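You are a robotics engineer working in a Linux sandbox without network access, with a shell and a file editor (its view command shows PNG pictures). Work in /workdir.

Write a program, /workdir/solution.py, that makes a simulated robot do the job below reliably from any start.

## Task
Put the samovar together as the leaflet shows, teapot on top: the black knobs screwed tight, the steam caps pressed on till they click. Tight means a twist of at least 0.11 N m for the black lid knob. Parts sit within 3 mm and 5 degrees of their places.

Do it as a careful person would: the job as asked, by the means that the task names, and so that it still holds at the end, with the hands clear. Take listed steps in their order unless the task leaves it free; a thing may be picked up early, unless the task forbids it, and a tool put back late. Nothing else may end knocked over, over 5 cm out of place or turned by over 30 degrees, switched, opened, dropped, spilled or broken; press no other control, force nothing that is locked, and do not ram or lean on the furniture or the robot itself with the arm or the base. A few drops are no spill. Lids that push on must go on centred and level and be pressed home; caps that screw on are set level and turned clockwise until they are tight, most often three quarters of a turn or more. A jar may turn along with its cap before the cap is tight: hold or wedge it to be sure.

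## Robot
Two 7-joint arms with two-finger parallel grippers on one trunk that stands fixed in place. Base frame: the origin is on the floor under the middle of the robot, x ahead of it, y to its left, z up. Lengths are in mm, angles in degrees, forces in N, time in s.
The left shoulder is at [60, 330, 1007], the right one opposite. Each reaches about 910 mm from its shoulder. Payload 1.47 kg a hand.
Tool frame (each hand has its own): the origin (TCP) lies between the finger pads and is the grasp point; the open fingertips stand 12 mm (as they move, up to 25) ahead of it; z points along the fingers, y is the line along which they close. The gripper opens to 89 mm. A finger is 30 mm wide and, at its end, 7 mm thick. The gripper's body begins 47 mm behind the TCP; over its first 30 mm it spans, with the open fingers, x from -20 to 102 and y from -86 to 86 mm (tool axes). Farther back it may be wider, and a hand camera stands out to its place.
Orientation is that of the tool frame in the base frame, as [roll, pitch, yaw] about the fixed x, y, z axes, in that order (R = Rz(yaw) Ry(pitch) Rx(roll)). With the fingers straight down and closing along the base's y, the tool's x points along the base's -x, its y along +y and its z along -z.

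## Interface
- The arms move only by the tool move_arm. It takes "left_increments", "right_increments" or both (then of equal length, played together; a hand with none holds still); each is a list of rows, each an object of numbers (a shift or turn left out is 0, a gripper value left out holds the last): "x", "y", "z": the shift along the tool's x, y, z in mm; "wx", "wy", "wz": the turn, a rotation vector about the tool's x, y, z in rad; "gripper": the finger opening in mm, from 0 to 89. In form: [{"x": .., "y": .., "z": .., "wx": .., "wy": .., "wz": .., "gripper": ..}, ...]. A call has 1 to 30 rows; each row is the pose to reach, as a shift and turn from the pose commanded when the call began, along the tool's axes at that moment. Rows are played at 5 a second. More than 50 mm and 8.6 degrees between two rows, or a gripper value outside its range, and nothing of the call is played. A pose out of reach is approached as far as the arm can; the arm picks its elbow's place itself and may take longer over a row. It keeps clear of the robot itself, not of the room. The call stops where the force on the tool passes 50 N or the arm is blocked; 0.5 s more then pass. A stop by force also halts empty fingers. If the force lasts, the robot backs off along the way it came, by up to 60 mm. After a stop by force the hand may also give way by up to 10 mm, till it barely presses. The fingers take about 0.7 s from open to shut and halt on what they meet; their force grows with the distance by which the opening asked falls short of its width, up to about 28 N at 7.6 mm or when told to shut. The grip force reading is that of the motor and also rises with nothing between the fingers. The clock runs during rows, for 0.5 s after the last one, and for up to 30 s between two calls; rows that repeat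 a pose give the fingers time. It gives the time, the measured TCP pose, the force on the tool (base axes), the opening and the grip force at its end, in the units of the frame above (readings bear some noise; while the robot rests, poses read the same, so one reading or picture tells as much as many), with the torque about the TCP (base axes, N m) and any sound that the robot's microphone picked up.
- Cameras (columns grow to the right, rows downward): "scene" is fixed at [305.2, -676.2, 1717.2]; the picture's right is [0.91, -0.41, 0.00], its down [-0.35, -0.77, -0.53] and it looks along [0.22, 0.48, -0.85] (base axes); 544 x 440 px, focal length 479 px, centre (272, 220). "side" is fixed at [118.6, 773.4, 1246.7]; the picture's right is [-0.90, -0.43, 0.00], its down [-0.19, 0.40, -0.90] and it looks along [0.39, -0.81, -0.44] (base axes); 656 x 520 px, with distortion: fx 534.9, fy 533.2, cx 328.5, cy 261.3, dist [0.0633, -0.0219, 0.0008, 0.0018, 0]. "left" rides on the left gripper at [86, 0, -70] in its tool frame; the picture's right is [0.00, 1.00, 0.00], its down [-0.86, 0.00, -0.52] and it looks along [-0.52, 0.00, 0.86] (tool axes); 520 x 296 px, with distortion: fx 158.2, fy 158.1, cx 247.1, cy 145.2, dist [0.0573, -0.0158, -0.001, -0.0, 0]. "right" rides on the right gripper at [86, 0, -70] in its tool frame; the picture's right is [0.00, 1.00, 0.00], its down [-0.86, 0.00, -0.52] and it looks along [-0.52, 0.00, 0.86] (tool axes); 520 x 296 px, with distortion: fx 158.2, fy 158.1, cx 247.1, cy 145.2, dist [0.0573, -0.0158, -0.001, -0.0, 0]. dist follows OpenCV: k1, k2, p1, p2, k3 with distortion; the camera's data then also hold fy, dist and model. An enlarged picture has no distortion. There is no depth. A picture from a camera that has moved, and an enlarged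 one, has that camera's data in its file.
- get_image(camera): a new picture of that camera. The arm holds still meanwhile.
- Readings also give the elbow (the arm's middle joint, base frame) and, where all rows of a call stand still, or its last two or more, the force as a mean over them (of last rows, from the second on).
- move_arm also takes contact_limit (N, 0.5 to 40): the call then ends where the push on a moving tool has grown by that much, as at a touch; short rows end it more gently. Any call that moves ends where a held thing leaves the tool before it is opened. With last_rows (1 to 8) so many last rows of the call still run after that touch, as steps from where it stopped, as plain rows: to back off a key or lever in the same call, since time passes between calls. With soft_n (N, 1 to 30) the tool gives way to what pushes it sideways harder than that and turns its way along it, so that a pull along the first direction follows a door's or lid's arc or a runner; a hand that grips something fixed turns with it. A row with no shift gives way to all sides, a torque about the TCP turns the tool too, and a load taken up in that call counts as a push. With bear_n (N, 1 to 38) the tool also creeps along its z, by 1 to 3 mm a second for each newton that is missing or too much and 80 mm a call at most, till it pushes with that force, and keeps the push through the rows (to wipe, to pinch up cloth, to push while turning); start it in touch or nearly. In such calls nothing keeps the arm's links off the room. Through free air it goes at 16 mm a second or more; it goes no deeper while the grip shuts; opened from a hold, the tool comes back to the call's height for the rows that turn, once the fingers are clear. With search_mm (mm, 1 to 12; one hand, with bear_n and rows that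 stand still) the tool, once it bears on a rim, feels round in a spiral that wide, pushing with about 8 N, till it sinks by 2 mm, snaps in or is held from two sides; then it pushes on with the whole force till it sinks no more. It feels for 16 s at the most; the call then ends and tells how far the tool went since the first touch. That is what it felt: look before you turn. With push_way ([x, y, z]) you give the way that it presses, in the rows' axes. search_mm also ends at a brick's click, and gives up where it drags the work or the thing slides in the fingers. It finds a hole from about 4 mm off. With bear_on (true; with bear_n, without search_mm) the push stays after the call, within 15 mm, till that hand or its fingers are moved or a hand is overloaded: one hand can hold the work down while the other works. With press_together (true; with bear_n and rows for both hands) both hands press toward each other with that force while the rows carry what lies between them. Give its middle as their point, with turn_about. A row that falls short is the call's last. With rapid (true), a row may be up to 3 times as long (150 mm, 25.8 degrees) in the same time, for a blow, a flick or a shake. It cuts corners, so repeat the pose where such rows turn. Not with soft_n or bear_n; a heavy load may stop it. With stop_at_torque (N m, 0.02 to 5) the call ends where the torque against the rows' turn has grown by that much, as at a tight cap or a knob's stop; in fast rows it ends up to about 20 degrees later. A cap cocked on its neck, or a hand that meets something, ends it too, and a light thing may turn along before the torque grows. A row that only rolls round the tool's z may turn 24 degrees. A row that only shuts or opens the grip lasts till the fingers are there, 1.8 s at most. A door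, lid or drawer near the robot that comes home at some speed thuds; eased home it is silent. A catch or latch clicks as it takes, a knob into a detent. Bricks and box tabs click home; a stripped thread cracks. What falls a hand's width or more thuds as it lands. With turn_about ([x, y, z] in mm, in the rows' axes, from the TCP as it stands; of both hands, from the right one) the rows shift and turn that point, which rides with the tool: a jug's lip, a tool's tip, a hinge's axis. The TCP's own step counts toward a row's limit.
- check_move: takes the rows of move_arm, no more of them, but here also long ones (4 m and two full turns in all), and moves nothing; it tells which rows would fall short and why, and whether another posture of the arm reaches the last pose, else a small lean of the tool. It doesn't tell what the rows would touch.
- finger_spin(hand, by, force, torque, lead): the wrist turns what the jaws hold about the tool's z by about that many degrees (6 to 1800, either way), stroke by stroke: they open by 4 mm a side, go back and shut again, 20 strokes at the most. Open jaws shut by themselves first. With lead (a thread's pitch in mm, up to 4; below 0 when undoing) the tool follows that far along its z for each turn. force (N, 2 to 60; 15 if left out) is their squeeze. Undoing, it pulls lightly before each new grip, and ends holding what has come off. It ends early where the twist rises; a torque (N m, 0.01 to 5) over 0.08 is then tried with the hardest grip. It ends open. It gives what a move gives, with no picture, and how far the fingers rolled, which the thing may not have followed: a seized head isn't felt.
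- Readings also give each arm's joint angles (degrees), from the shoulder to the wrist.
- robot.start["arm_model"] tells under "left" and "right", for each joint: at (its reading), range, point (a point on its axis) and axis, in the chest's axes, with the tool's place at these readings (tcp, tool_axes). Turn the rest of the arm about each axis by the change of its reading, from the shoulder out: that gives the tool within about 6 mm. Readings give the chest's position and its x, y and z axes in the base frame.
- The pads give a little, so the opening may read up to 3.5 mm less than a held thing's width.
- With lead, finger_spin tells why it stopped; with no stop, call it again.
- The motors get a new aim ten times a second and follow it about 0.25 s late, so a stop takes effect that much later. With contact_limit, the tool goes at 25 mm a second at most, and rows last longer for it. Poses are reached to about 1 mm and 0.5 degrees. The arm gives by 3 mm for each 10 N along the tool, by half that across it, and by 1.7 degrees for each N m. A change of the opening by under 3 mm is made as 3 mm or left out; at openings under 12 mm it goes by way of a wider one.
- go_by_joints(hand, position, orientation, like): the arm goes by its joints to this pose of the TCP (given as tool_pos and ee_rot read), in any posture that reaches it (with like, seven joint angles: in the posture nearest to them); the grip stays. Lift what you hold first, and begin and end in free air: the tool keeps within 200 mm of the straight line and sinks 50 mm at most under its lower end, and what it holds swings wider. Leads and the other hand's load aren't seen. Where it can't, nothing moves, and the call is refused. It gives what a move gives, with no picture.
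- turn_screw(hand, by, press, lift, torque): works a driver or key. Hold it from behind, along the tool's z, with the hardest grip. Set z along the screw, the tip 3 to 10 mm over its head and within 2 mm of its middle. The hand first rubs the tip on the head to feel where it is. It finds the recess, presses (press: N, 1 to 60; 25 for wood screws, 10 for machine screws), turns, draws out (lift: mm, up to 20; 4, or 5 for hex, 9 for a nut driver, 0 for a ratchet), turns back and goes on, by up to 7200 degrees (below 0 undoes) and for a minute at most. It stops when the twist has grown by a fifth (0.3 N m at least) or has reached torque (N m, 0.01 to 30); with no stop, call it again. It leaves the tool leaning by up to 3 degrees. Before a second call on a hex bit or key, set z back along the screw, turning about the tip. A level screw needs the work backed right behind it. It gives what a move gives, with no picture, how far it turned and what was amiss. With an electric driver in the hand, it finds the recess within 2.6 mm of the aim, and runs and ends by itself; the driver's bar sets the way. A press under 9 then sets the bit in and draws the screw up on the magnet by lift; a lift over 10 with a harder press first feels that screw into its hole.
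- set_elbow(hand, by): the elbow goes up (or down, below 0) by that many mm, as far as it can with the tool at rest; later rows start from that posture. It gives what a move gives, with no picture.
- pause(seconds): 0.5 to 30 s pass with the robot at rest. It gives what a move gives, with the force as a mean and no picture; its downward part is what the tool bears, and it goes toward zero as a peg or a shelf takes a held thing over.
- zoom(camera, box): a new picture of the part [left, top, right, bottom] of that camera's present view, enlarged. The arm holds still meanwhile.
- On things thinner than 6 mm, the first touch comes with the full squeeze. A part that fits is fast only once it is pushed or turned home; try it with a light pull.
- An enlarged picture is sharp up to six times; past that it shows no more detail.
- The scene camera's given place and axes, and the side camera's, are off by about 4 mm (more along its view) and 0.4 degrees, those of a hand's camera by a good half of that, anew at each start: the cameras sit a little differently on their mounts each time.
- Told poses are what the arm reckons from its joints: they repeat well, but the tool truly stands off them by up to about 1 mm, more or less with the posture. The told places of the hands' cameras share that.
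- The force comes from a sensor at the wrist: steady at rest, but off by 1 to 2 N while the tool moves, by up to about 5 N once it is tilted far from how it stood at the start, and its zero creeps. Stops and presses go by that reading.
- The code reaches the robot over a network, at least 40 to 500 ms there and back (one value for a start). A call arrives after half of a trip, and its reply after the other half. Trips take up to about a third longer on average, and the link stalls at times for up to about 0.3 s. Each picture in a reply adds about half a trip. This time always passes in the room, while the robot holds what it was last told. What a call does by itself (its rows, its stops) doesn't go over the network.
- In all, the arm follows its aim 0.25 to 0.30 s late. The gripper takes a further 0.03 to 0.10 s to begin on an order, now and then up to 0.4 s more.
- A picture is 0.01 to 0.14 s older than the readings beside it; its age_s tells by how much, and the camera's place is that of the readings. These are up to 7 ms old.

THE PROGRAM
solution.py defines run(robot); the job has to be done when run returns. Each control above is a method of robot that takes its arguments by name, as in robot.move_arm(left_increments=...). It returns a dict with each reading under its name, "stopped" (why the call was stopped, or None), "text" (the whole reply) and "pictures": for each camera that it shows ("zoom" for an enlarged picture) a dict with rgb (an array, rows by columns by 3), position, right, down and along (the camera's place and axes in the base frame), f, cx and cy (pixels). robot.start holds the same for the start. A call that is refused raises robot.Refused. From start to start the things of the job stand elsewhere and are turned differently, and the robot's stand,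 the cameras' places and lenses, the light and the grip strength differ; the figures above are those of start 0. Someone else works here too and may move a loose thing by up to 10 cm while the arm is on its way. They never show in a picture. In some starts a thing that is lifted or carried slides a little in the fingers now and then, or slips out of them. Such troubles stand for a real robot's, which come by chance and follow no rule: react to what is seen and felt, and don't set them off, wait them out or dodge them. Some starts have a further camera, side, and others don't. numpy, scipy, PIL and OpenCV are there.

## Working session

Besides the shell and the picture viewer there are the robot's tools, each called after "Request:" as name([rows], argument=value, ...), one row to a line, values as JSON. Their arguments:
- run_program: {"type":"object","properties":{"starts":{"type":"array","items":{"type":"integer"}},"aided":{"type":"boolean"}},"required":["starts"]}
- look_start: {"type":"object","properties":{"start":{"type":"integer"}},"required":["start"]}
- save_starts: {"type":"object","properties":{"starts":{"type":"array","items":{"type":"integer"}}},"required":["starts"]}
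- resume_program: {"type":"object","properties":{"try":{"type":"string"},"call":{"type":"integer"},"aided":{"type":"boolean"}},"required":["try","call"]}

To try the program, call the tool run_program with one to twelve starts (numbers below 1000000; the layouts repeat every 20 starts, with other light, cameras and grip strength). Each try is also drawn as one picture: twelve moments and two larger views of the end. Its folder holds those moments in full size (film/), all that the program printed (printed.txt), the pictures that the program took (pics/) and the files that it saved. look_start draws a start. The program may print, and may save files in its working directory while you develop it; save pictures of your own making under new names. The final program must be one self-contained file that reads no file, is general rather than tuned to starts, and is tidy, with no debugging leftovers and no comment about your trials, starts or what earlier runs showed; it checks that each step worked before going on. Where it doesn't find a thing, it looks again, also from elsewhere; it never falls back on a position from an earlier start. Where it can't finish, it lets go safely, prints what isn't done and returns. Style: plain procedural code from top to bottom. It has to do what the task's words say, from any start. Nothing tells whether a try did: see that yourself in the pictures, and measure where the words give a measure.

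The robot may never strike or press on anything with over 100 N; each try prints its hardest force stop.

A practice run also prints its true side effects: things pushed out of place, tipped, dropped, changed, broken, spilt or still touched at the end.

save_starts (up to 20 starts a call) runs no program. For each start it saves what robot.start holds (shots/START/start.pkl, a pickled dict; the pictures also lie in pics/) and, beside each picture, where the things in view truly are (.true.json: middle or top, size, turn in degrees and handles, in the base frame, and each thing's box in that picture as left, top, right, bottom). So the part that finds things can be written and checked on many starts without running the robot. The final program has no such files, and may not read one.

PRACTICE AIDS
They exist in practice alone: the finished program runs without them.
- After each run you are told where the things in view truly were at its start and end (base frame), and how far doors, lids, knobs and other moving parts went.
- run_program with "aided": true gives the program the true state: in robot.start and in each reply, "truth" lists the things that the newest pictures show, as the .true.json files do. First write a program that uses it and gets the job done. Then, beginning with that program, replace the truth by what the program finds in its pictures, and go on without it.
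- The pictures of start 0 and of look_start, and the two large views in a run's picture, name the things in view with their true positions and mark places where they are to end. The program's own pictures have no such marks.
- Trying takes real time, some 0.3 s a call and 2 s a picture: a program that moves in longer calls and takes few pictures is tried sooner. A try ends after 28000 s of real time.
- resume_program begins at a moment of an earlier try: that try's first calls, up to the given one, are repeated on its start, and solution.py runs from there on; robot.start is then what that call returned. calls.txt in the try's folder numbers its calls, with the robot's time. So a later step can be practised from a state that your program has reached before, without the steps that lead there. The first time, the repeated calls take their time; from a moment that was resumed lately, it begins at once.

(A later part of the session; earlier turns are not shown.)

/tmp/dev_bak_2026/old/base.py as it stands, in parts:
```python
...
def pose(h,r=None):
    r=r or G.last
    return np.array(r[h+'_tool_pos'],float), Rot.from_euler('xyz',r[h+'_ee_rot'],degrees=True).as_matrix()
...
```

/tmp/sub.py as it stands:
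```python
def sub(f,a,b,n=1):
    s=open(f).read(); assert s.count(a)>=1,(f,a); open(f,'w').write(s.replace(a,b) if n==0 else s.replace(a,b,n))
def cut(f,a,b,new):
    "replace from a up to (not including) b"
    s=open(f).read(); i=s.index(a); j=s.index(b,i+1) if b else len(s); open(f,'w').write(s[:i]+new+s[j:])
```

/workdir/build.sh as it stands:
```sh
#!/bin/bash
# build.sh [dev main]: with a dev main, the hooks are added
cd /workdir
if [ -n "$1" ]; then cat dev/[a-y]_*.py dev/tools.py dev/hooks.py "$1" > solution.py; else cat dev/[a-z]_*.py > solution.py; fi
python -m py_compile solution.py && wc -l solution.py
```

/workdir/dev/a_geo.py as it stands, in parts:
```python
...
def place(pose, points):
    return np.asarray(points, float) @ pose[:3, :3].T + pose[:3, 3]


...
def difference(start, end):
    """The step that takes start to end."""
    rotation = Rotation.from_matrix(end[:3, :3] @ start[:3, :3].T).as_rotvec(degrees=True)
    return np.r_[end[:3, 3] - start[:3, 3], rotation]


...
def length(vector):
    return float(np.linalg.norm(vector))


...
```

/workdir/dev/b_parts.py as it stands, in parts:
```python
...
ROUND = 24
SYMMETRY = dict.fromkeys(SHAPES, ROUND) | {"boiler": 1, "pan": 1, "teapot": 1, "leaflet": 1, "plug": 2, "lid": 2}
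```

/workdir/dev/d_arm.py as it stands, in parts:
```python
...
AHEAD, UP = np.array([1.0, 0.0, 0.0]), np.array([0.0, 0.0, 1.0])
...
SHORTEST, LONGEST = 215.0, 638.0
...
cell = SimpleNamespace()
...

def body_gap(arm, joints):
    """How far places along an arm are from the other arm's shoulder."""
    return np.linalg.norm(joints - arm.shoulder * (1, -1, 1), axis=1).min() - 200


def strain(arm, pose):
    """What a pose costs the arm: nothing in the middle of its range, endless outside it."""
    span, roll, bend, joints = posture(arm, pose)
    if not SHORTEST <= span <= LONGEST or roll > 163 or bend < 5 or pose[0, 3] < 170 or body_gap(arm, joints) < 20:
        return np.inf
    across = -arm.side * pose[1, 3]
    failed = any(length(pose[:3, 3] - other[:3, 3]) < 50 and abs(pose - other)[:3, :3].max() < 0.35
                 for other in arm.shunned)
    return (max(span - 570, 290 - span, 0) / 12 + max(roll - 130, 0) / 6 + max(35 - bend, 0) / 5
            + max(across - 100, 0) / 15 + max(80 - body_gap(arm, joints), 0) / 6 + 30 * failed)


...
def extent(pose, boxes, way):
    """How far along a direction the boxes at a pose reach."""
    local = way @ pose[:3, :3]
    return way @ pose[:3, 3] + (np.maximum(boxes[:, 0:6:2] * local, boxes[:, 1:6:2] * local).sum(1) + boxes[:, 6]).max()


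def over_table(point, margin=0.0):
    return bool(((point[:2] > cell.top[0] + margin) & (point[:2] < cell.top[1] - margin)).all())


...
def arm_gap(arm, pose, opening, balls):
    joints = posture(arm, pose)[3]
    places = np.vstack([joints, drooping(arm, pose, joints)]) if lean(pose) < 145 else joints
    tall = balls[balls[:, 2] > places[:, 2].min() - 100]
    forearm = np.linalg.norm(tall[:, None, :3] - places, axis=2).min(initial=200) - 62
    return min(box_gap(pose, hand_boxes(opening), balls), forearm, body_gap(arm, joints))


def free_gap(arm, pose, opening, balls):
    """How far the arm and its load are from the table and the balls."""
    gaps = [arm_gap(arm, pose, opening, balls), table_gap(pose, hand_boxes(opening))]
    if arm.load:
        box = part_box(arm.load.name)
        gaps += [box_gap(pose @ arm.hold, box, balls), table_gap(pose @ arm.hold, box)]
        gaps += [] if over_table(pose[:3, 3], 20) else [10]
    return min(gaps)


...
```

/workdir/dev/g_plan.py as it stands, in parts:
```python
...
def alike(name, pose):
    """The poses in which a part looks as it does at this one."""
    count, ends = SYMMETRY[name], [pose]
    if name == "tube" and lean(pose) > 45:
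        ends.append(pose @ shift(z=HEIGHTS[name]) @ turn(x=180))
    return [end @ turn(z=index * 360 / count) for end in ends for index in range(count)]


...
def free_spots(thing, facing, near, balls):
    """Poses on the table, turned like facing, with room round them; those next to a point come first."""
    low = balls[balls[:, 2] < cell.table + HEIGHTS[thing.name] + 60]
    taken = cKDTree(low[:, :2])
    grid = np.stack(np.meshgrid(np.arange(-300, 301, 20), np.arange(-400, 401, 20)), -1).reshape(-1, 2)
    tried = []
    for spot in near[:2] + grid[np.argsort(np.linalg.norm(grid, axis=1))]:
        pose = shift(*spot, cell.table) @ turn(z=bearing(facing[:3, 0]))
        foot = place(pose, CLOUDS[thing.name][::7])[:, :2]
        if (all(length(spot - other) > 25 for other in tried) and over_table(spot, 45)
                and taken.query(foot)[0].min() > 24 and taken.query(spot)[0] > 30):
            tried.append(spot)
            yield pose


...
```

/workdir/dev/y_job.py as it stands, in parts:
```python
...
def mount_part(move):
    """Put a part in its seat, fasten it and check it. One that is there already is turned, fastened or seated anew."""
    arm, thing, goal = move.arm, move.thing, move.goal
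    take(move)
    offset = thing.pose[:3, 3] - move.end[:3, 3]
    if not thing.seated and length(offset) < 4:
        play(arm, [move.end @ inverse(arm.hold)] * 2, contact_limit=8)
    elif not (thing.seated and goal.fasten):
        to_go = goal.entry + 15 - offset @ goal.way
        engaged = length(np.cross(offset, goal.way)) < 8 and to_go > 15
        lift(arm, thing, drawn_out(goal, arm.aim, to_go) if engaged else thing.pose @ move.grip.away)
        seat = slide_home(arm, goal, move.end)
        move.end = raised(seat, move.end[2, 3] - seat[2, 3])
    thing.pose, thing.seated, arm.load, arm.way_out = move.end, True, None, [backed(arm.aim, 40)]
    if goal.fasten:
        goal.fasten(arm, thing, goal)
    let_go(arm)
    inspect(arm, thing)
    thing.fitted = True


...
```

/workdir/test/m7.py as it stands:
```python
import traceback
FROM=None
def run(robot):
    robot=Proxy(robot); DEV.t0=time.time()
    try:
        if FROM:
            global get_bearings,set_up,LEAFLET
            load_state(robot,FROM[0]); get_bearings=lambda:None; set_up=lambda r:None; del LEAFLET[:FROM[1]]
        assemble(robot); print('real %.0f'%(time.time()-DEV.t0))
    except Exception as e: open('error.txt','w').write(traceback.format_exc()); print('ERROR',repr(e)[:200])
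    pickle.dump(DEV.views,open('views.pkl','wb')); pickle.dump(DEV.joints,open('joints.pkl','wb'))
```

```bash
cd /workdir && cat dev/e_find.py
```

```text
# ---------------------------------------------------------------- finding things by their colours

HIDDEN, BLUE, SHADE, DARK, LIGHT, YELLOW, RED, BROWN, GREEN = range(9)
# How much a pixel of each of these kinds speaks for a material.
EVIDENCE = {
    "brass": (0, -1, -0.2, -0.1, 0.0, 1.0, -0.2, -0.2, -0.3),
    "copper": (0, -1, 0.1, 0.0, -0.3, -0.5, 1.0, 0.4, -1.0),
    "brown": (0, -1, 0.0, 0.1, -0.2, -1.0, 0.2, 1.0, -1.0),
    "black": (0, -1, 0.5, 1.0, 0.2, -0.5, -1.0, -0.4, -0.5),
    "steel": (0, -0.5, 0.1, 0.3, 1.0, -0.5, -1.0, -0.5, -0.7),
    "green": (0, -1, 0.0, 0.0, 0.2, -0.7, -1.0, -1.0, 1.0),
    "paper": (0, -4, -2.0, 0.5, 1.0, 0.3, 0.3, 0.3, 0.3),
}
WEIGHTS = np.array(list(EVIDENCE.values()), np.float32)
SIZES = {name: float(np.prod(np.ptp(cloud, axis=0)) ** (1 / 3)) for name, cloud in CLOUDS.items()}


def skin(solids, spacing):
    """Points all over the solids, each with the number of its material."""
    points = [surface([item], spacing) for item in solids]
    return np.vstack(points), np.repeat([list(EVIDENCE).index(item["colour"]) for item in solids],
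                                        [len(each) for each in points])


SKINS = {name: skin(solids, SIZES[name] / 16) for name, solids in SHAPES.items()}


def tints(view):
    """Each pixel's brightness, redness and greenness, on a scale of ratios."""
    logs = np.log(cv2.GaussianBlur(view["rgb"].astype(np.float32), (0, 0), 0.8) + 6)
    return logs @ np.array([[1 / 3, 1, -0.5], [1 / 3, 0, 1], [1 / 3, -1, -0.5]], np.float32)


def table_grid(low, high, spacing):
    steps = [np.arange(start, end, spacing) for start, end in zip(low, high)]
    return np.stack(np.meshgrid(*steps, [cell.table]), -1)[:, :, 0]


def table_tint(views):
    """The tint of the blue table top in a camera's pictures."""
    grid, seen = table_grid((200, -600), (850, 600), 8).reshape(-1, 3), []
    for view in views:
        pixels, depth = project(view, grid)
        seen.append(sample(tints(view), pixels[in_picture(view, pixels) & (depth > 50)]))
    seen = np.vstack(seen)
    seen = seen[seen[:, 0] > np.percentile(seen[:, 0], 20)]
    bluest = np.median(seen[seen[:, 1] < np.percentile(seen[:, 1], 40)], axis=0)
    return np.median(seen[(abs(seen - bluest) < (0.4, 0.12, 0.05)).all(1)], axis=0)


def pixel_kinds(view):
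    if "kinds" not in view:
        bright, red, green = np.moveaxis(tints(view) - view["arm"].tint, -1, 0)
        plain = (abs(red) < 0.17) & (abs(green) < 0.055)
        tests = [plain & (bright > -0.45), plain, (green > 0.055) & (red < 0.3),
                 (red > 0.45) & (green > 0.045) | (red > 0.3) & (green > 0.09), (red > 0.75) & (green <= 0.045),
                 (red > 0.25) & (green < -0.04), bright < -0.35]
        view["kinds"] = np.select(tests, [BLUE, SHADE, GREEN, YELLOW, RED, BROWN, DARK], LIGHT).astype(np.uint8)
    return view["kinds"]


def measure_table(views):
    """Note how far the table top reaches."""
    grid = table_grid((0, -1000), (1200, 1000), 5)
    blue = np.zeros(grid.shape[:2], bool)
    for view in views:
        pixels, depth = project(view, grid)
        blue |= in_picture(view, pixels) & (depth > 50) & (sample(np.float32(pixel_kinds(view) == BLUE), pixels) > 0.9)
    patches = ndimage.label(ndimage.binary_opening(blue, iterations=3))[0]
    top = grid[patches == np.bincount(patches.ravel())[1:].argmax() + 1]
    cell.top = np.percentile(top[:, :2], [0.2, 99.8], axis=0)


def rays(view, pixels, height):
    """Where the rays through pixels meet a level."""
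    local = np.concatenate([(pixels + 0.5 - (view["cx"], view["cy"])) / view["f"], np.ones_like(pixels[..., :1])], -1)
    ways, eye = local @ view["camera"][:3, :3].T, view["camera"][:3, 3]
    return eye + ways * (height - eye[2]) / np.minimum(ways[..., 2:], -1e-3)


def unexplained(view, known):
    """The kinds of the pixels that show the table, or something on it that is not among the known things."""
    rows, columns = view["rgb"].shape[:2]
    spots = rays(view, np.stack(np.meshgrid(np.arange(columns), np.arange(rows)), -1), cell.table)[..., :2]
    covered = np.uint8(((spots < cell.top[0] + 4) | (spots > cell.top[1] - 4)).any(-1))
    for item in view["hand"] + [item for thing in known for item in posed(SHAPES[thing.name], thing.pose)]:
        pixels, depth = project(view, surface([item], 15))
        if (depth > 15).any():
            hull = cv2.convexHull(np.int32(pixels[depth > 15].clip(-5000, 5000)))
            cv2.fillConvexPoly(covered, hull, 1)
            cv2.polylines(covered, [hull], True, 1, 6)
    return pixel_kinds(view) * (1 - covered)


def agreement(scenes, name, pose, shifts):
    """For each shift of a thing, how much its pixels speak for it, and how many of them tell anything."""
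    points, materials = place(pose, SKINS[name][0]), SKINS[name][1]
    total, count = np.zeros(len(shifts)), np.zeros(len(shifts))
    for view, kinds in scenes:
        pixels, depth = project(view, points)
        if not in_picture(view, pixels).any() or depth.min() < 20:
            continue
        order = np.argsort(depth)
        cells = np.floor(pixels[order] * depth.mean() / view["f"] * 10 / SIZES[name]) @ (1, 4096)
        _, first, members = np.unique(cells, return_index=True, return_counts=True)
        front = order[first[members > 1]]
        spots, depth = project(view, points[front] + shifts[:, None])
        columns, rows = np.moveaxis(np.round(spots).astype(int).clip(0, np.array(kinds.shape[::-1]) - 1), -1, 0)
        seen = kinds[rows, columns] * in_picture(view, spots)
        if "depths" in view:
            seen *= depth < view["depths"][rows, columns] + 5
        total += WEIGHTS[materials[front], seen].sum(1)
        count += (seen != HIDDEN).sum(1)
    return total, count


def likely_spots(scenes, name, height):
    """Places at a height over which a thing's colours show, the clearest first."""
    weights, found = WEIGHTS[np.unique(SKINS[name][1])].max(0).clip(-0.3), []
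    for view, kinds in scenes:
        width = int(0.7 * SIZES[name] * view["f"] / (view["camera"][2, 3] - cell.table)) | 1
        image = cv2.blur(cv2.blur(weights[kinds], (width, width)), (width // 2 | 1, width // 2 | 1))
        peaks = np.argwhere((image == ndimage.maximum_filter(image, 2 * width)) & (image > 0.12))
        found += [(image[row, column], rays(view, np.array([column, row]), height)) for row, column in peaks]
    spots = []
    for _, spot in sorted(found, key=lambda item: -item[0]):
        if over_table(spot) and all(length(spot - other) > 0.4 * SIZES[name] for other in spots):
            spots.append(spot)
    return spots[:7]


def resting(name, pose):
    """The pose raised or lowered until the thing touches the table."""
    return raised(pose, cell.table - place(pose, CLOUDS[name])[:, 2].min())


def aloft(name, pose):
    return pose[2, 3] > resting(name, pose)[2, 3] + 6


def rests(name):
    """The ways in which a thing can lie on a table, upright first. The tube is the same either way up."""
    cloud = CLOUDS[name] - CLOUDS[name].mean(0)
    azimuths = range(0, 360, 15) if SYMMETRY[name] < ROUND else [0]
    tilts = range(0, 91 if name == "tube" else 181, 2)
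    poses = [[turn(y=tilt) @ turn(z=azimuth) for azimuth in azimuths] for tilt in tilts]
    heights = np.array([[-(cloud @ pose[2, :3]).min() for pose in row] for row in poses])
    found = [np.eye(4)]
    for row, column in np.argwhere(heights <= ndimage.minimum_filter(heights, (9, 5), mode=("nearest", "wrap"))):
        if all(poses[row][column][2] @ (other @ turn(z=360 / SYMMETRY[name] * half))[2] < 0.97
               for other in found for half in (0, 1)):
            found.append(poses[row][column])
    return found


def shift_grid(reach, count=9, level=True):
    steps = np.linspace(-reach, reach, count)
    return np.stack(np.meshgrid(steps, steps, [0.0] if level else steps), -1).reshape(-1, 3)


def best_placing(scenes, name, poses, shifts):
    """Of the poses, each with each of the shifts, the one that the colours speak for most, after its score."""
    scores = np.array([agreement(scenes, name, pose, shifts)[0] for pose in poses])
    which, where = np.unravel_index(scores.argmax(), scores.shape)
    return scores.max(), shift(*shifts[where]) @ poses[which]


def steel_round(views, pose):
    """For each turn of the lid (every 2 degrees), how much steel shows where its studs would be. Glare tells nothing."""
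    stud = surface(SHAPES["lid"][1:2], 2)
    spots = np.array([place(pose @ turn(z=angle), stud[stud[:, 2] > 13]) for angle in range(0, 360, 2)])
    steel = np.zeros(len(spots))
    for view in views:
        pixels = project(view, spots)[0]
        seen, red = in_picture(view, pixels, 2), sample(tints(view)[..., 1], pixels)
        if seen.mean() > 0.5:
            paler = np.percentile(red[seen], 70) - red
            steel += (seen & (sample(view["rgb"], pixels).max(-1) < 245) & (paler > 0.5) & (paler < 1.2)).mean(1)
    return steel.reshape(2, -1).sum(0)


def stud_turn(views, pose):
    return pose @ turn(z=2 * steel_round(views, pose).argmax())


def lay_on_edges(views, name, pose, slack, known):
    """Fit a thing that rests on the table to its edges in some views. Gives its pose and the share of edges found."""
    middle = place(pose, CLOUDS[name].mean(0))
    views = [view for view in views if in_picture(view, project(view, place(pose, CLOUDS[name]))[0]).mean() > 0.3]
    cover = [item for thing in known for item in posed(SHAPES[thing.name], thing.pose)]
    upright = lean(pose) < 5
    freedom = (slack, slack, 0 if upright and SYMMETRY[name] == ROUND else 6, 0 if upright else 3)
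    level = np.cross(UP, pose[:3, 2]) / max(length(pose[:2, 2]), 1e-6)

    def varied(values):
        return resting(name, shift(*middle + (*values[:2], 0)) @ turn(z=values[2]) @ turn(*level * values[3])
                       @ shift(*-middle) @ pose)

    values, share = adjust(views, SHAPES[name], lambda values: [varied(values)] * len(views), freedom, cover)
    return varied(values), share


def distinct(name, options, count):
    """Of (score, pose) pairs so many of the best poses, none much like another."""
    axes, kept = slice(2, 3) if SYMMETRY[name] == ROUND or name == "lid" else slice(0, 3), []
    for _, pose in sorted(options, key=lambda option: -option[0]):
        if len(kept) < count and all(length(pose[:3, 3] - other[:3, 3]) > SIZES[name] / 3
                                     or abs(pose - other)[:3, axes].max() > 0.3 for other in kept):
            kept.append(pose)
    return kept


def guesses(scenes, name, fallen):
    """Poses of a thing on the table that the colours speak for."""
    size, centre, options = SIZES[name], CLOUDS[name].mean(0), []
    for spot in likely_spots(scenes, name, cell.table + min(HEIGHTS[name], size) / 2):
        near = [(view, kinds) for view, kinds in scenes if in_picture(view, project(view, spot)[0], -size / 2)]
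        for rest in rests(name) if fallen else [np.eye(4)]:
            angles = range(0, 360 // SYMMETRY[name] if lean(rest) % 180 < 1 else 360, 15)
            angles = range(-20, 21, 10) if name == "leaflet" else angles
            for first in range(0, len(angles), 6):
                poses = [resting(name, shift(*spot) @ turn(z=angle) @ rest @ shift(*-centre))
                         for angle in angles[first:first + 6]]
                pose = best_placing(near, name, poses, shift_grid(0.6 * size))[1]
                for reach in (0.15 * size, 8) if size > 100 else (0.12 * size,):
                    poses = [swung(pose, place(pose, centre), angle) for angle in (0, -4, 4, -8, 8)]
                    score, pose = best_placing(near, name, poses, shift_grid(reach))
                options.append((score, pose))
    return distinct(name, options, 12 if fallen else 4)


def scenes_of(views, known):
    return [(view, unexplained(view, known)) for view in views]


def judge(scenes, name, pose, slack, known):
    """Fit a thing to some scenes. Gives its pose, and how well edges and colours bear it out: 0 if they do not."""
    pose, share = lay_on_edges([view for view, _ in scenes], name, pose, slack, known)
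    total, count = agreement(scenes, name, pose, np.zeros((1, 3)))
    colour = total[0] / (count[0] + 15)
    return pose, (colour + share) * (colour > 0.15 and share > 0.35)


def find(name, views, known, fallen, hints):
    """A thing's pose on the table, among what the known things leave unexplained in the views; or None."""
    def best_of(poses):
        return max((judge(scenes, name, pose, SIZES[name] / 8, known) for pose in poses), key=lambda each: each[1])

    scenes = scenes_of(views, known)
    poses = hints + guesses(scenes, name, fallen)
    if not poses:
        return None
    pose, merit = best_of(poses)
    if SIZES[name] > 100:
        pose, merit = best_of([pose @ shift(y=offset) for offset in (0, -8, 8, -16, 16)]
                              + [swung(pose, place(pose, CLOUDS[name].mean(0)), angle) for angle in (-4, 4)])
    if name == "teapot":
        pose, merit = best_of([pose, resting(name, pose @ turn(z=180))])
    if not merit:
        return None
    return stud_turn(views, pose) if name == "lid" else pose


# ---------------------------------------------------------------- finding what has fallen onto the samovar

def scene_aloft(view, name, solids, known):
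    """A view with the depths of the solids, and the kinds of its pixels but for where those look like the part."""
    points, materials = skin(solids, 1.5)
    pixels, depth = project(view, points)
    seen, codes = in_picture(view, pixels), np.full(view["rgb"].shape[:2], 16 * 2000 - 1)
    columns, rows = np.round(pixels[seen]).astype(int).T
    np.minimum.at(codes, (rows, columns), 16 * depth[seen].astype(int) + materials[seen])
    depths, nearest = np.divmod(ndimage.minimum_filter(codes, 5), 16)
    kinds = np.where(pixel_kinds(view) >= YELLOW, pixel_kinds(view), unexplained(view, known))
    misleading = [*np.unique(SKINS[name][1]), list(EVIDENCE).index("brown")]
    return dict(view, depths=depths), kinds * ~np.isin(nearest, misleading)


def leanings(steepest, spacing):
    """Turns that tip the upright over to all sides, up to an angle."""
    return [turn(z=heading) @ turn(y=tilt) @ turn(z=-heading) for tilt in range(0, steepest + 1, spacing)
            for heading in np.linspace(0, 360, int(360 / spacing * np.sin(np.radians(tilt))) + 1, endpoint=False)]


def guesses_aloft(scenes, name, middle):
    """Poses of a part near a point, in any attitude, that the colours speak for."""
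    size, centred = SIZES[name], shift(*-CLOUDS[name].mean(0))
    spots = middle + shift_grid(110, min(int(600 / size), 24), False)
    scores = np.max([agreement(scenes, name, shift(*middle) @ tilt @ centred, spots - middle)[0]
                     for tilt in leanings(90, 90)], axis=0)
    attitudes = [tilt @ turn(z=spin) @ centred for tilt in leanings(90 if name == "tube" else 180, 20)
                 for spin in range(0, 360 // SYMMETRY[name], 30 if name != "lid" else 180)]
    options = []
    for _ in range(2):
        spot = spots[scores.argmax()]
        scores[np.linalg.norm(spots - spot, axis=1) < size] = -np.inf
        options += [best_placing(scenes, name, [shift(*spot) @ attitude], shift_grid(size / 3, 5, False))
                    for attitude in attitudes]
    return [best_placing(scenes, name, [pose], shift_grid(size / 8, 5, False))[1]
            for pose in distinct(name, options, 12)]


def guesses_near(views, name, goal, cover):
    """Poses of a part that is on its way into its seat, straight or askew, that the edges speak for."""
    options = []
    for distance, tilt in product(np.linspace(0, goal.entry, int(goal.entry / 12) + 2), leanings(24, 12)):
        pose = shift(*goal.mouth) @ tilt @ shift(*goal.way * distance - goal.mouth) @ goal.pose
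        effects, slides, merit = [], [], 0.0
        for view in views:
            _, pixels, normals = edges_in_view(view, SHAPES[name], pose, cover)
            pixel, depth = project(view, goal.mouth)
            slide, more = best_slide(view, pixels, normals, 9 * view["f"] / depth)
            effects.append((project(view, goal.mouth + np.eye(3))[0] - pixel).T)
            slides.append(slide)
            merit += more
        step = np.linalg.lstsq(np.vstack(effects), np.concatenate(slides), rcond=0.1)[0]
        options.append((merit, shift(*step) @ pose))
    return [goal.pose] + [pose for _, pose in sorted(options, key=lambda option: -option[0])[:8]]


def judge_aloft(scenes, name, pose, cover):
    """Fit a part to some scenes, free to move every way. Gives its pose and how well they bear it out, or 0."""
    views, centre = [view for view, _ in scenes], shift(*CLOUDS[name].mean(0))
    freedom = (4, 4, 4, 6, 6, 0 if SYMMETRY[name] == ROUND else 6)
    for _ in range(2):
        values, share = adjust(views, SHAPES[name], lambda values: [
            pose @ centre @ moved(np.eye(4), values) @ inverse(centre)] * len(views), freedom, cover)
        pose = pose @ centre @ moved(np.eye(4), values) @ inverse(centre)
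    total, count = agreement(scenes, name, pose, np.zeros((1, 3)))
    colour = total[0] / (count[0] + 15)
    return pose, (colour + share) * (colour > -0.1 and share > 0.5)


def find_aloft(name, views, goal, known):
    """A part's pose on or in the samovar, or None."""
    solids = [item for thing in known if thing.fitted for item in posed(SHAPES[thing.name], thing.pose)]
    scenes = [scene_aloft(view, name, solids, [thing for thing in known if not thing.fitted]) for view in views]
    poses = guesses_aloft(scenes, name, np.r_[cell.boiler.pose[:2, 3], max(goal.mouth[2], cell.table + 170)])
    poses += guesses_near(views, name, goal, solids)
    pose, merit = max((judge_aloft(scenes, name, pose, solids) for pose in poses), key=lambda each: each[1])
    return true_spin(views[0], name, pose, solids) if merit else None
```

```bash
cd /workdir && cat > /tmp/e.py <<'E'
exec(open('/tmp/sub.py').read())
f='dev/d_arm.py'
sub(f,'''def body_gap(arm, joints):
    """How far places along an arm are from the other arm's shoulder."""
    return np.linalg.norm(joints - arm.shoulder * (1, -1, 1), axis=1).min() - 200
''','''def body_gap(arm, pose, joints):
    """How far places along an arm, and its camera, are from the other arm's shoulder."""
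    other = arm.shoulder * (1, -1, 1)
    return min(np.linalg.norm(joints - other, axis=1).min() - 200, length(place(pose, (93, 0, -85)) - other) - 155)
''',1)
sub(f,'''    if not SHORTEST <= span <= LONGEST or roll > 163 or bend < 5 or pose[0, 3] < 170 or body_gap(arm, joints) < 20:
        return np.inf
    across = -arm.side * pose[1, 3]
''','''    across, gap = -arm.side * pose[1, 3], body_gap(arm, pose, joints)
    if not SHORTEST <= span <= LONGEST or roll > 163 or bend < 5 or pose[0, 3] < 170 or gap < 20:
        return np.inf
''',1)
sub(f,"max(80 - body_gap(arm, joints), 0) / 6","max(80 - gap, 0) / 6",1)
sub(f,"forearm, body_gap(arm, joints))","forearm, body_gap(arm, pose, joints))",1)
sub(f,'''    """How far the arm and its load are from the table and the balls."""''','''    """How far the arm and its load are from the table and the balls. The higher a load is carried, the farther it
    should keep from the table's edge."""''',1)
sub(f,'''        gaps += [] if over_table(pose[:3, 3], 20) else [10]
''','''        height = -extent(pose @ arm.hold, box, -UP) - cell.table
        gaps += [] if over_table(pose[:3, 3], 15 + 0.6 * height) else [10]
''',1)
f='dev/y_job.py'
sub(f,'''    if not thing.seated and length(offset) < 4:
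''','''    if not thing.seated and length(offset) < 4:
        if not goal.fasten:
            move.end = min(alike(thing.name, move.end), key=lambda pose: length(difference(thing.pose, pose)[3:]))
''',1)
E
python /tmp/e.py && ./build.sh test/m7.py && cat test/plan.py
```

```text
2401 solution.py
"""plan.py layout... ; env SEED shuffles parts by up to 10 cm; plans and routes, no robot"""
import os
exec(open('dev/load.py').read())
LOW=[]
def glide(arm,*corners,opening=None,**o):
    if opening is not None: arm.opening=opening
    arm.pose=arm.aim=corners[-1]; arm.joints=np.zeros(7); arm.joints[6]=arm.side*to_polar(arm,arm.pose)[3]
_fr=free_route
def free_route(arm,goal,opening):
    t=time.time(); r=_fr(arm,goal,opening); b=scenery(arm.load); g=min(free_gap(arm,p,opening,b) for p in r[:-1] or r)
    LOW.append((g,time.time()-t)); return r
def act(m):
    arm,th,grip=m.arm,m.thing,m.grip; th.pose=m.start; arm.grip=grip
    travel(arm,th.pose@grip.over,grip.wide)
    arm.load,arm.hold=th,inverse(grip.pose); glide(arm,th.pose@grip.away,opening=grip.width)
    if m.goal.host: travel(arm,peeking(m.goal,drawn_out(m.goal,m.end,m.goal.entry+15)@grip.pose))
    else: travel(arm,raised(m.end,LIFT)@grip.pose)
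    th.pose=m.end; arm.load=None
    glide(arm,backed(m.end@grip.pose,length(grip.near[:3,3]-grip.pose[:3,3])+25),opening=grip.slack)
def shuffle(rng,things):
    for th in things:
        for _ in range(50):
            a=rng.uniform(0,6.28); r=rng.uniform(40,100); p=shift(r*np.cos(a),r*np.sin(a))@th.pose
            c=place(p,CLOUDS[th.name])
            if cKDTree(scenery(th)[:,:2]).query(c[:,:2])[0].min()>12 and over_table(p[:3,3],50) and p[0,3]<cell.top[1,0]-90: th.pose=p; break
def load(s):
    set_up(SimpleNamespace(start=pickle.load(open(f'shots/{s}/start.pkl','rb'))))
    things_from(shot_truth(s))
    for a in cell.arms.values(): cell.working=a; glide(a,from_polar(a,np.array([380,50*a.side,cell.table+360,0,0,0])),opening=89)
if __name__=='__main__':
  for s in map(int,sys.argv[1:]):
    load(s); out=[]; t0=time.time(); LOW.clear()
    if os.environ.get('SEED'): shuffle(np.random.default_rng(s+100*int(os.environ['SEED'])),[t for t in cell.things if t.name in PARTS])
    for task in LEAFLET[:int(os.environ.get("N",13))]:
        c=[t for t in cell.things if t.name==task.name and not t.fitted]
        goal=goal_of(task)
        if c:
            th=c[0]
            for k in range(6):
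                try: p=next_move(th,goal)
                except Trouble: out.append(task.name+':NONE'); break
                if p.goal is not goal: out.append(f"{p.thing.name}:{p.arm.hand[0]}{np.degrees(np.arcsin(p.grip.pose[2,0])):.0f}"+'->%d,%d'%tuple(p.end[:2,3]-cell.boiler.pose[:2,3]))
                try: act(p)
                except Trouble as e:
                    out.append(f'{p.thing.name}:ROUTE'+('+' if p.arm.load else '')); p.arm.load=None; p.thing.pose=p.start
                    glide(p.arm,from_polar(p.arm,np.array([380,50*p.arm.side,cell.table+360,0,0,0])))
                    if sum('ROUTE' in o for o in out)>1: break
                    continue
                if p.goal is goal: break
            else: out.append(task.name+':LOOP')
        else: th=SimpleNamespace(name=task.name); cell.things.append(th); out.append(task.name+':unseen')
        th.pose=goal.pose; th.fitted=True
    print(s,cell.boiler.pose[:2,3].round(),' '.join(out),'| gap %.0f slowest %.0fs all %.0fs'%(min(g for g,t in LOW),max(t for g,t in LOW),time.time()-t0),flush=True)
```

```bash
cd /workdir && cat > /tmp/e.py <<'E'
exec(open('/tmp/sub.py').read())
sub('dev/y_job.py',"        if not goal.fasten:\n            move.end = min","        if SYMMETRY[thing.name] == ROUND and not goal.fasten:\n            move.end = min",1)
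E
python /tmp/e.py && ./build.sh test/m7.py && export OMP_NUM_THREADS=1 && (timeout 560 python test/plan.py 0 1 2 3 4 5 6 7 8 9 > /tmp/p1.txt 2>&1 & timeout 560 python test/plan.py 10 11 12 13 14 15 16 17 18 19 > /tmp/p2.txt 2>&1; wait); cat /tmp/p1.txt /tmp/p2.txt | cut -c1-200
```

```text
2401 solution.py
0 [645. -60.] pan:r-12->0,-168 | gap 10 slowest 1s all 24s
1 [545. -60.] teapot:r24->201,7 pan:r-12->0,-168 | gap 10 slowest 1s all 35s
2 [495.  40.] strainer:r0->-94,-508 teapot:r-24->-197,-267 | gap 10 slowest 1s all 33s
3 [495. -60.] pan:r12->0,-208 | gap 10 slowest 1s all 28s
4 [545.  90.] teapot:r0->-2,-551 pan:r-12->0,-168 | gap 10 slowest 1s all 32s
5 [545. -10.] strainer:r0->-3,-541 teapot:r-16->-213,-432 | gap 10 slowest 1s all 29s
6 [545.  40.] teapot:r-8->-196,-263 pan:r-12->0,-168 | gap 10 slowest 1s all 30s
7 [445. -10.] teapot lid:r-8->-88,-204 pan:r-12->0,-168 | gap 9 slowest 1s all 31s
8 [545. -10.] strainer:r0->36,-539 teapot:r-16->-215,-321 | gap 7 slowest 1s all 31s
9 [ 595. -110.] teapot:r0->-216,-381 | gap 9 slowest 2s all 30s
10 [495. -60.] pan:r-12->20,-168 | gap 10 slowest 1s all 28s
11 [445. -60.] teapot:r-24->-189,-404 pan:r-12->0,-168 | gap 10 slowest 1s all 35s
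12 [445. -10.] strainer:r0->9,-502 teapot:r-32->-185,-258 | gap 10 slowest 1s all 34s
13 [595.  40.] strainer:r0->24,-508 teapot:r0->-205,-268 pan:r12->0,-208 | gap 10 slowest 1s all 34s
14 [595. -60.] teapot lid:r0->-128,-196 pan:r24->20,-188 | gap 8 slowest 1s all 27s
15 [495. -60.] pan:r-12->0,-168 | gap 10 slowest 1s all 27s
16 [595. -60.] pan:r24->-220,-8 | gap 5 slowest 1s all 28s
17 [445.  40.] pan:r-12->-100,-388 | gap 10 slowest 1s all 30s
18 [545.  90.] strainer:r0->38,-450 teapot:r-16->-216,-342 pan:r-12->0,-168 | gap 9 slowest 1s all 33s
19 [545.  40.] teapot:r-8->-183,-281 pan:r0->0,-168 | gap 9 slowest 1s all 33s
```

```bash
cd /workdir && cat > /tmp/e.py <<'E'
exec(open('/tmp/sub.py').read())
f='dev/g_plan.py'
sub(f,'''    """Poses on the table, turned like facing, with room round them; those next to a point come first."""''','''    """Poses on the table, turned like facing, with room round them; first those next to a point and off the edge."""''',1)
sub(f,'''    tried = []
    for spot in near[:2] + grid[np.argsort(np.linalg.norm(grid, axis=1))]:
''','''    spots, tried = near[:2] + grid, []
    inside = np.minimum(spots - cell.top[0], cell.top[1] - spots).min(1)
    for spot in spots[np.argsort(np.linalg.norm(grid, axis=1) + 4 * (120 - inside).clip(0))]:
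''',1)
E
python /tmp/e.py && ./build.sh test/m7.py && export OMP_NUM_THREADS=1 && (N=2 timeout 560 python test/plan.py 0 1 2 3 4 5 6 7 8 9 > /tmp/p1.txt 2>&1 & N=2 timeout 560 python test/plan.py 10 11 12 13 14 15 16 17 18 19 > /tmp/p2.txt 2>&1; wait); cat /tmp/p1.txt /tmp/p2.txt | cut -c1-200
```

```text
2402 solution.py
0 [645. -60.] pan:r-12->0,-168 | gap 15 slowest 1s all 3s
1 [545. -60.] teapot:r24->201,7 pan:r-12->0,-168 | gap 12 slowest 0s all 6s
2 [495.  40.] strainer:r0->-134,-188 teapot:r-32->-217,-307 | gap 14 slowest 0s all 6s
3 [495. -60.] pan:r12->0,-208 | gap 15 slowest 0s all 3s
4 [545.  90.] teapot:r0->-2,-551 pan:r-12->0,-168 | gap 15 slowest 0s all 5s
5 [545. -10.] strainer:r8->-163,-421 teapot:r0->-213,68 | gap 6 slowest 0s all 10s
6 [545.  40.] teapot:r-8->-196,-263 pan:r-12->0,-168 | gap 15 slowest 0s all 6s
7 [445. -10.] teapot lid:r-8->-88,-204 pan:r-12->0,-168 | gap 15 slowest 0s all 4s
8 [545. -10.] strainer:r0->-143,-479 teapot:r-16->-215,-401 | gap 10 slowest 0s all 6s
9 [ 595. -110.] teapot:r0->-176,-461 | gap 10 slowest 2s all 7s
10 [495. -60.] pan:r-12->20,-168 | gap 10 slowest 0s all 2s
11 [445. -60.] teapot:r-8->-169,-504 pan:r-12->0,-168 | gap 10 slowest 0s all 5s
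12 [445. -10.] strainer:r0->9,-502 teapot:r-32->-185,-258 | gap 15 slowest 0s all 6s
13 [595.  40.] strainer:r0->-155,-448 teapot:r0->-205,-268 pan:r12->0,-208 | gap 13 slowest 0s all 10s
14 [595. -60.] teapot lid:r0->-108,-176 pan:r24->20,-188 | gap 10 slowest 0s all 4s
15 [495. -60.] pan:r-12->0,-168 | gap 10 slowest 0s all 2s
16 [595. -60.] strainer:r-16->-143,-214 pan:r-12->0,-168 | gap 11 slowest 1s all 6s
17 [445.  40.] pan:r-12->-100,-388 | gap 10 slowest 1s all 3s
18 [545.  90.] strainer:r0->38,-450 teapot:r-16->-216,-362 pan:r-12->0,-168 | gap 15 slowest 0s all 6s
19 [545.  40.] teapot:r-8->-183,-281 pan:r0->0,-168 | gap 12 slowest 0s all 6s
```

```bash
cd /workdir && cat > /tmp/e.py <<'E'
exec(open('/tmp/sub.py').read())
f='dev/g_plan.py'
sub(f,'''    """Poses on the table, turned like facing, with room round them; first those next to a point and off the edge."""''','''    """Poses on the table, turned like facing, with room round them; those next to a point come first."""''',1)
sub(f,'''    spots, tried = near[:2] + grid, []
    inside = np.minimum(spots - cell.top[0], cell.top[1] - spots).min(1)
    for spot in spots[np.argsort(np.linalg.norm(grid, axis=1) + 4 * (120 - inside).clip(0))]:
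''','''    tried = []
    for spot in near[:2] + grid[np.argsort(np.linalg.norm(grid, axis=1))]:
''',1)
E
python /tmp/e.py && ./build.sh test/m7.py && tail -12 solution.py | head -5
```

```text
2401 solution.py
    z=arm.pose[2,3]; f=(hanging-steady_force(arm))@goal.way; r=_ca(arm,goal,hanging); print(f'  caught {goal.name} {r} pull {f:.2f} lowered {z-arm.pose[2,3]:.1f}'); return r
import traceback
FROM=None
def run(robot):
    robot=Proxy(robot); DEV.t0=time.time()
```

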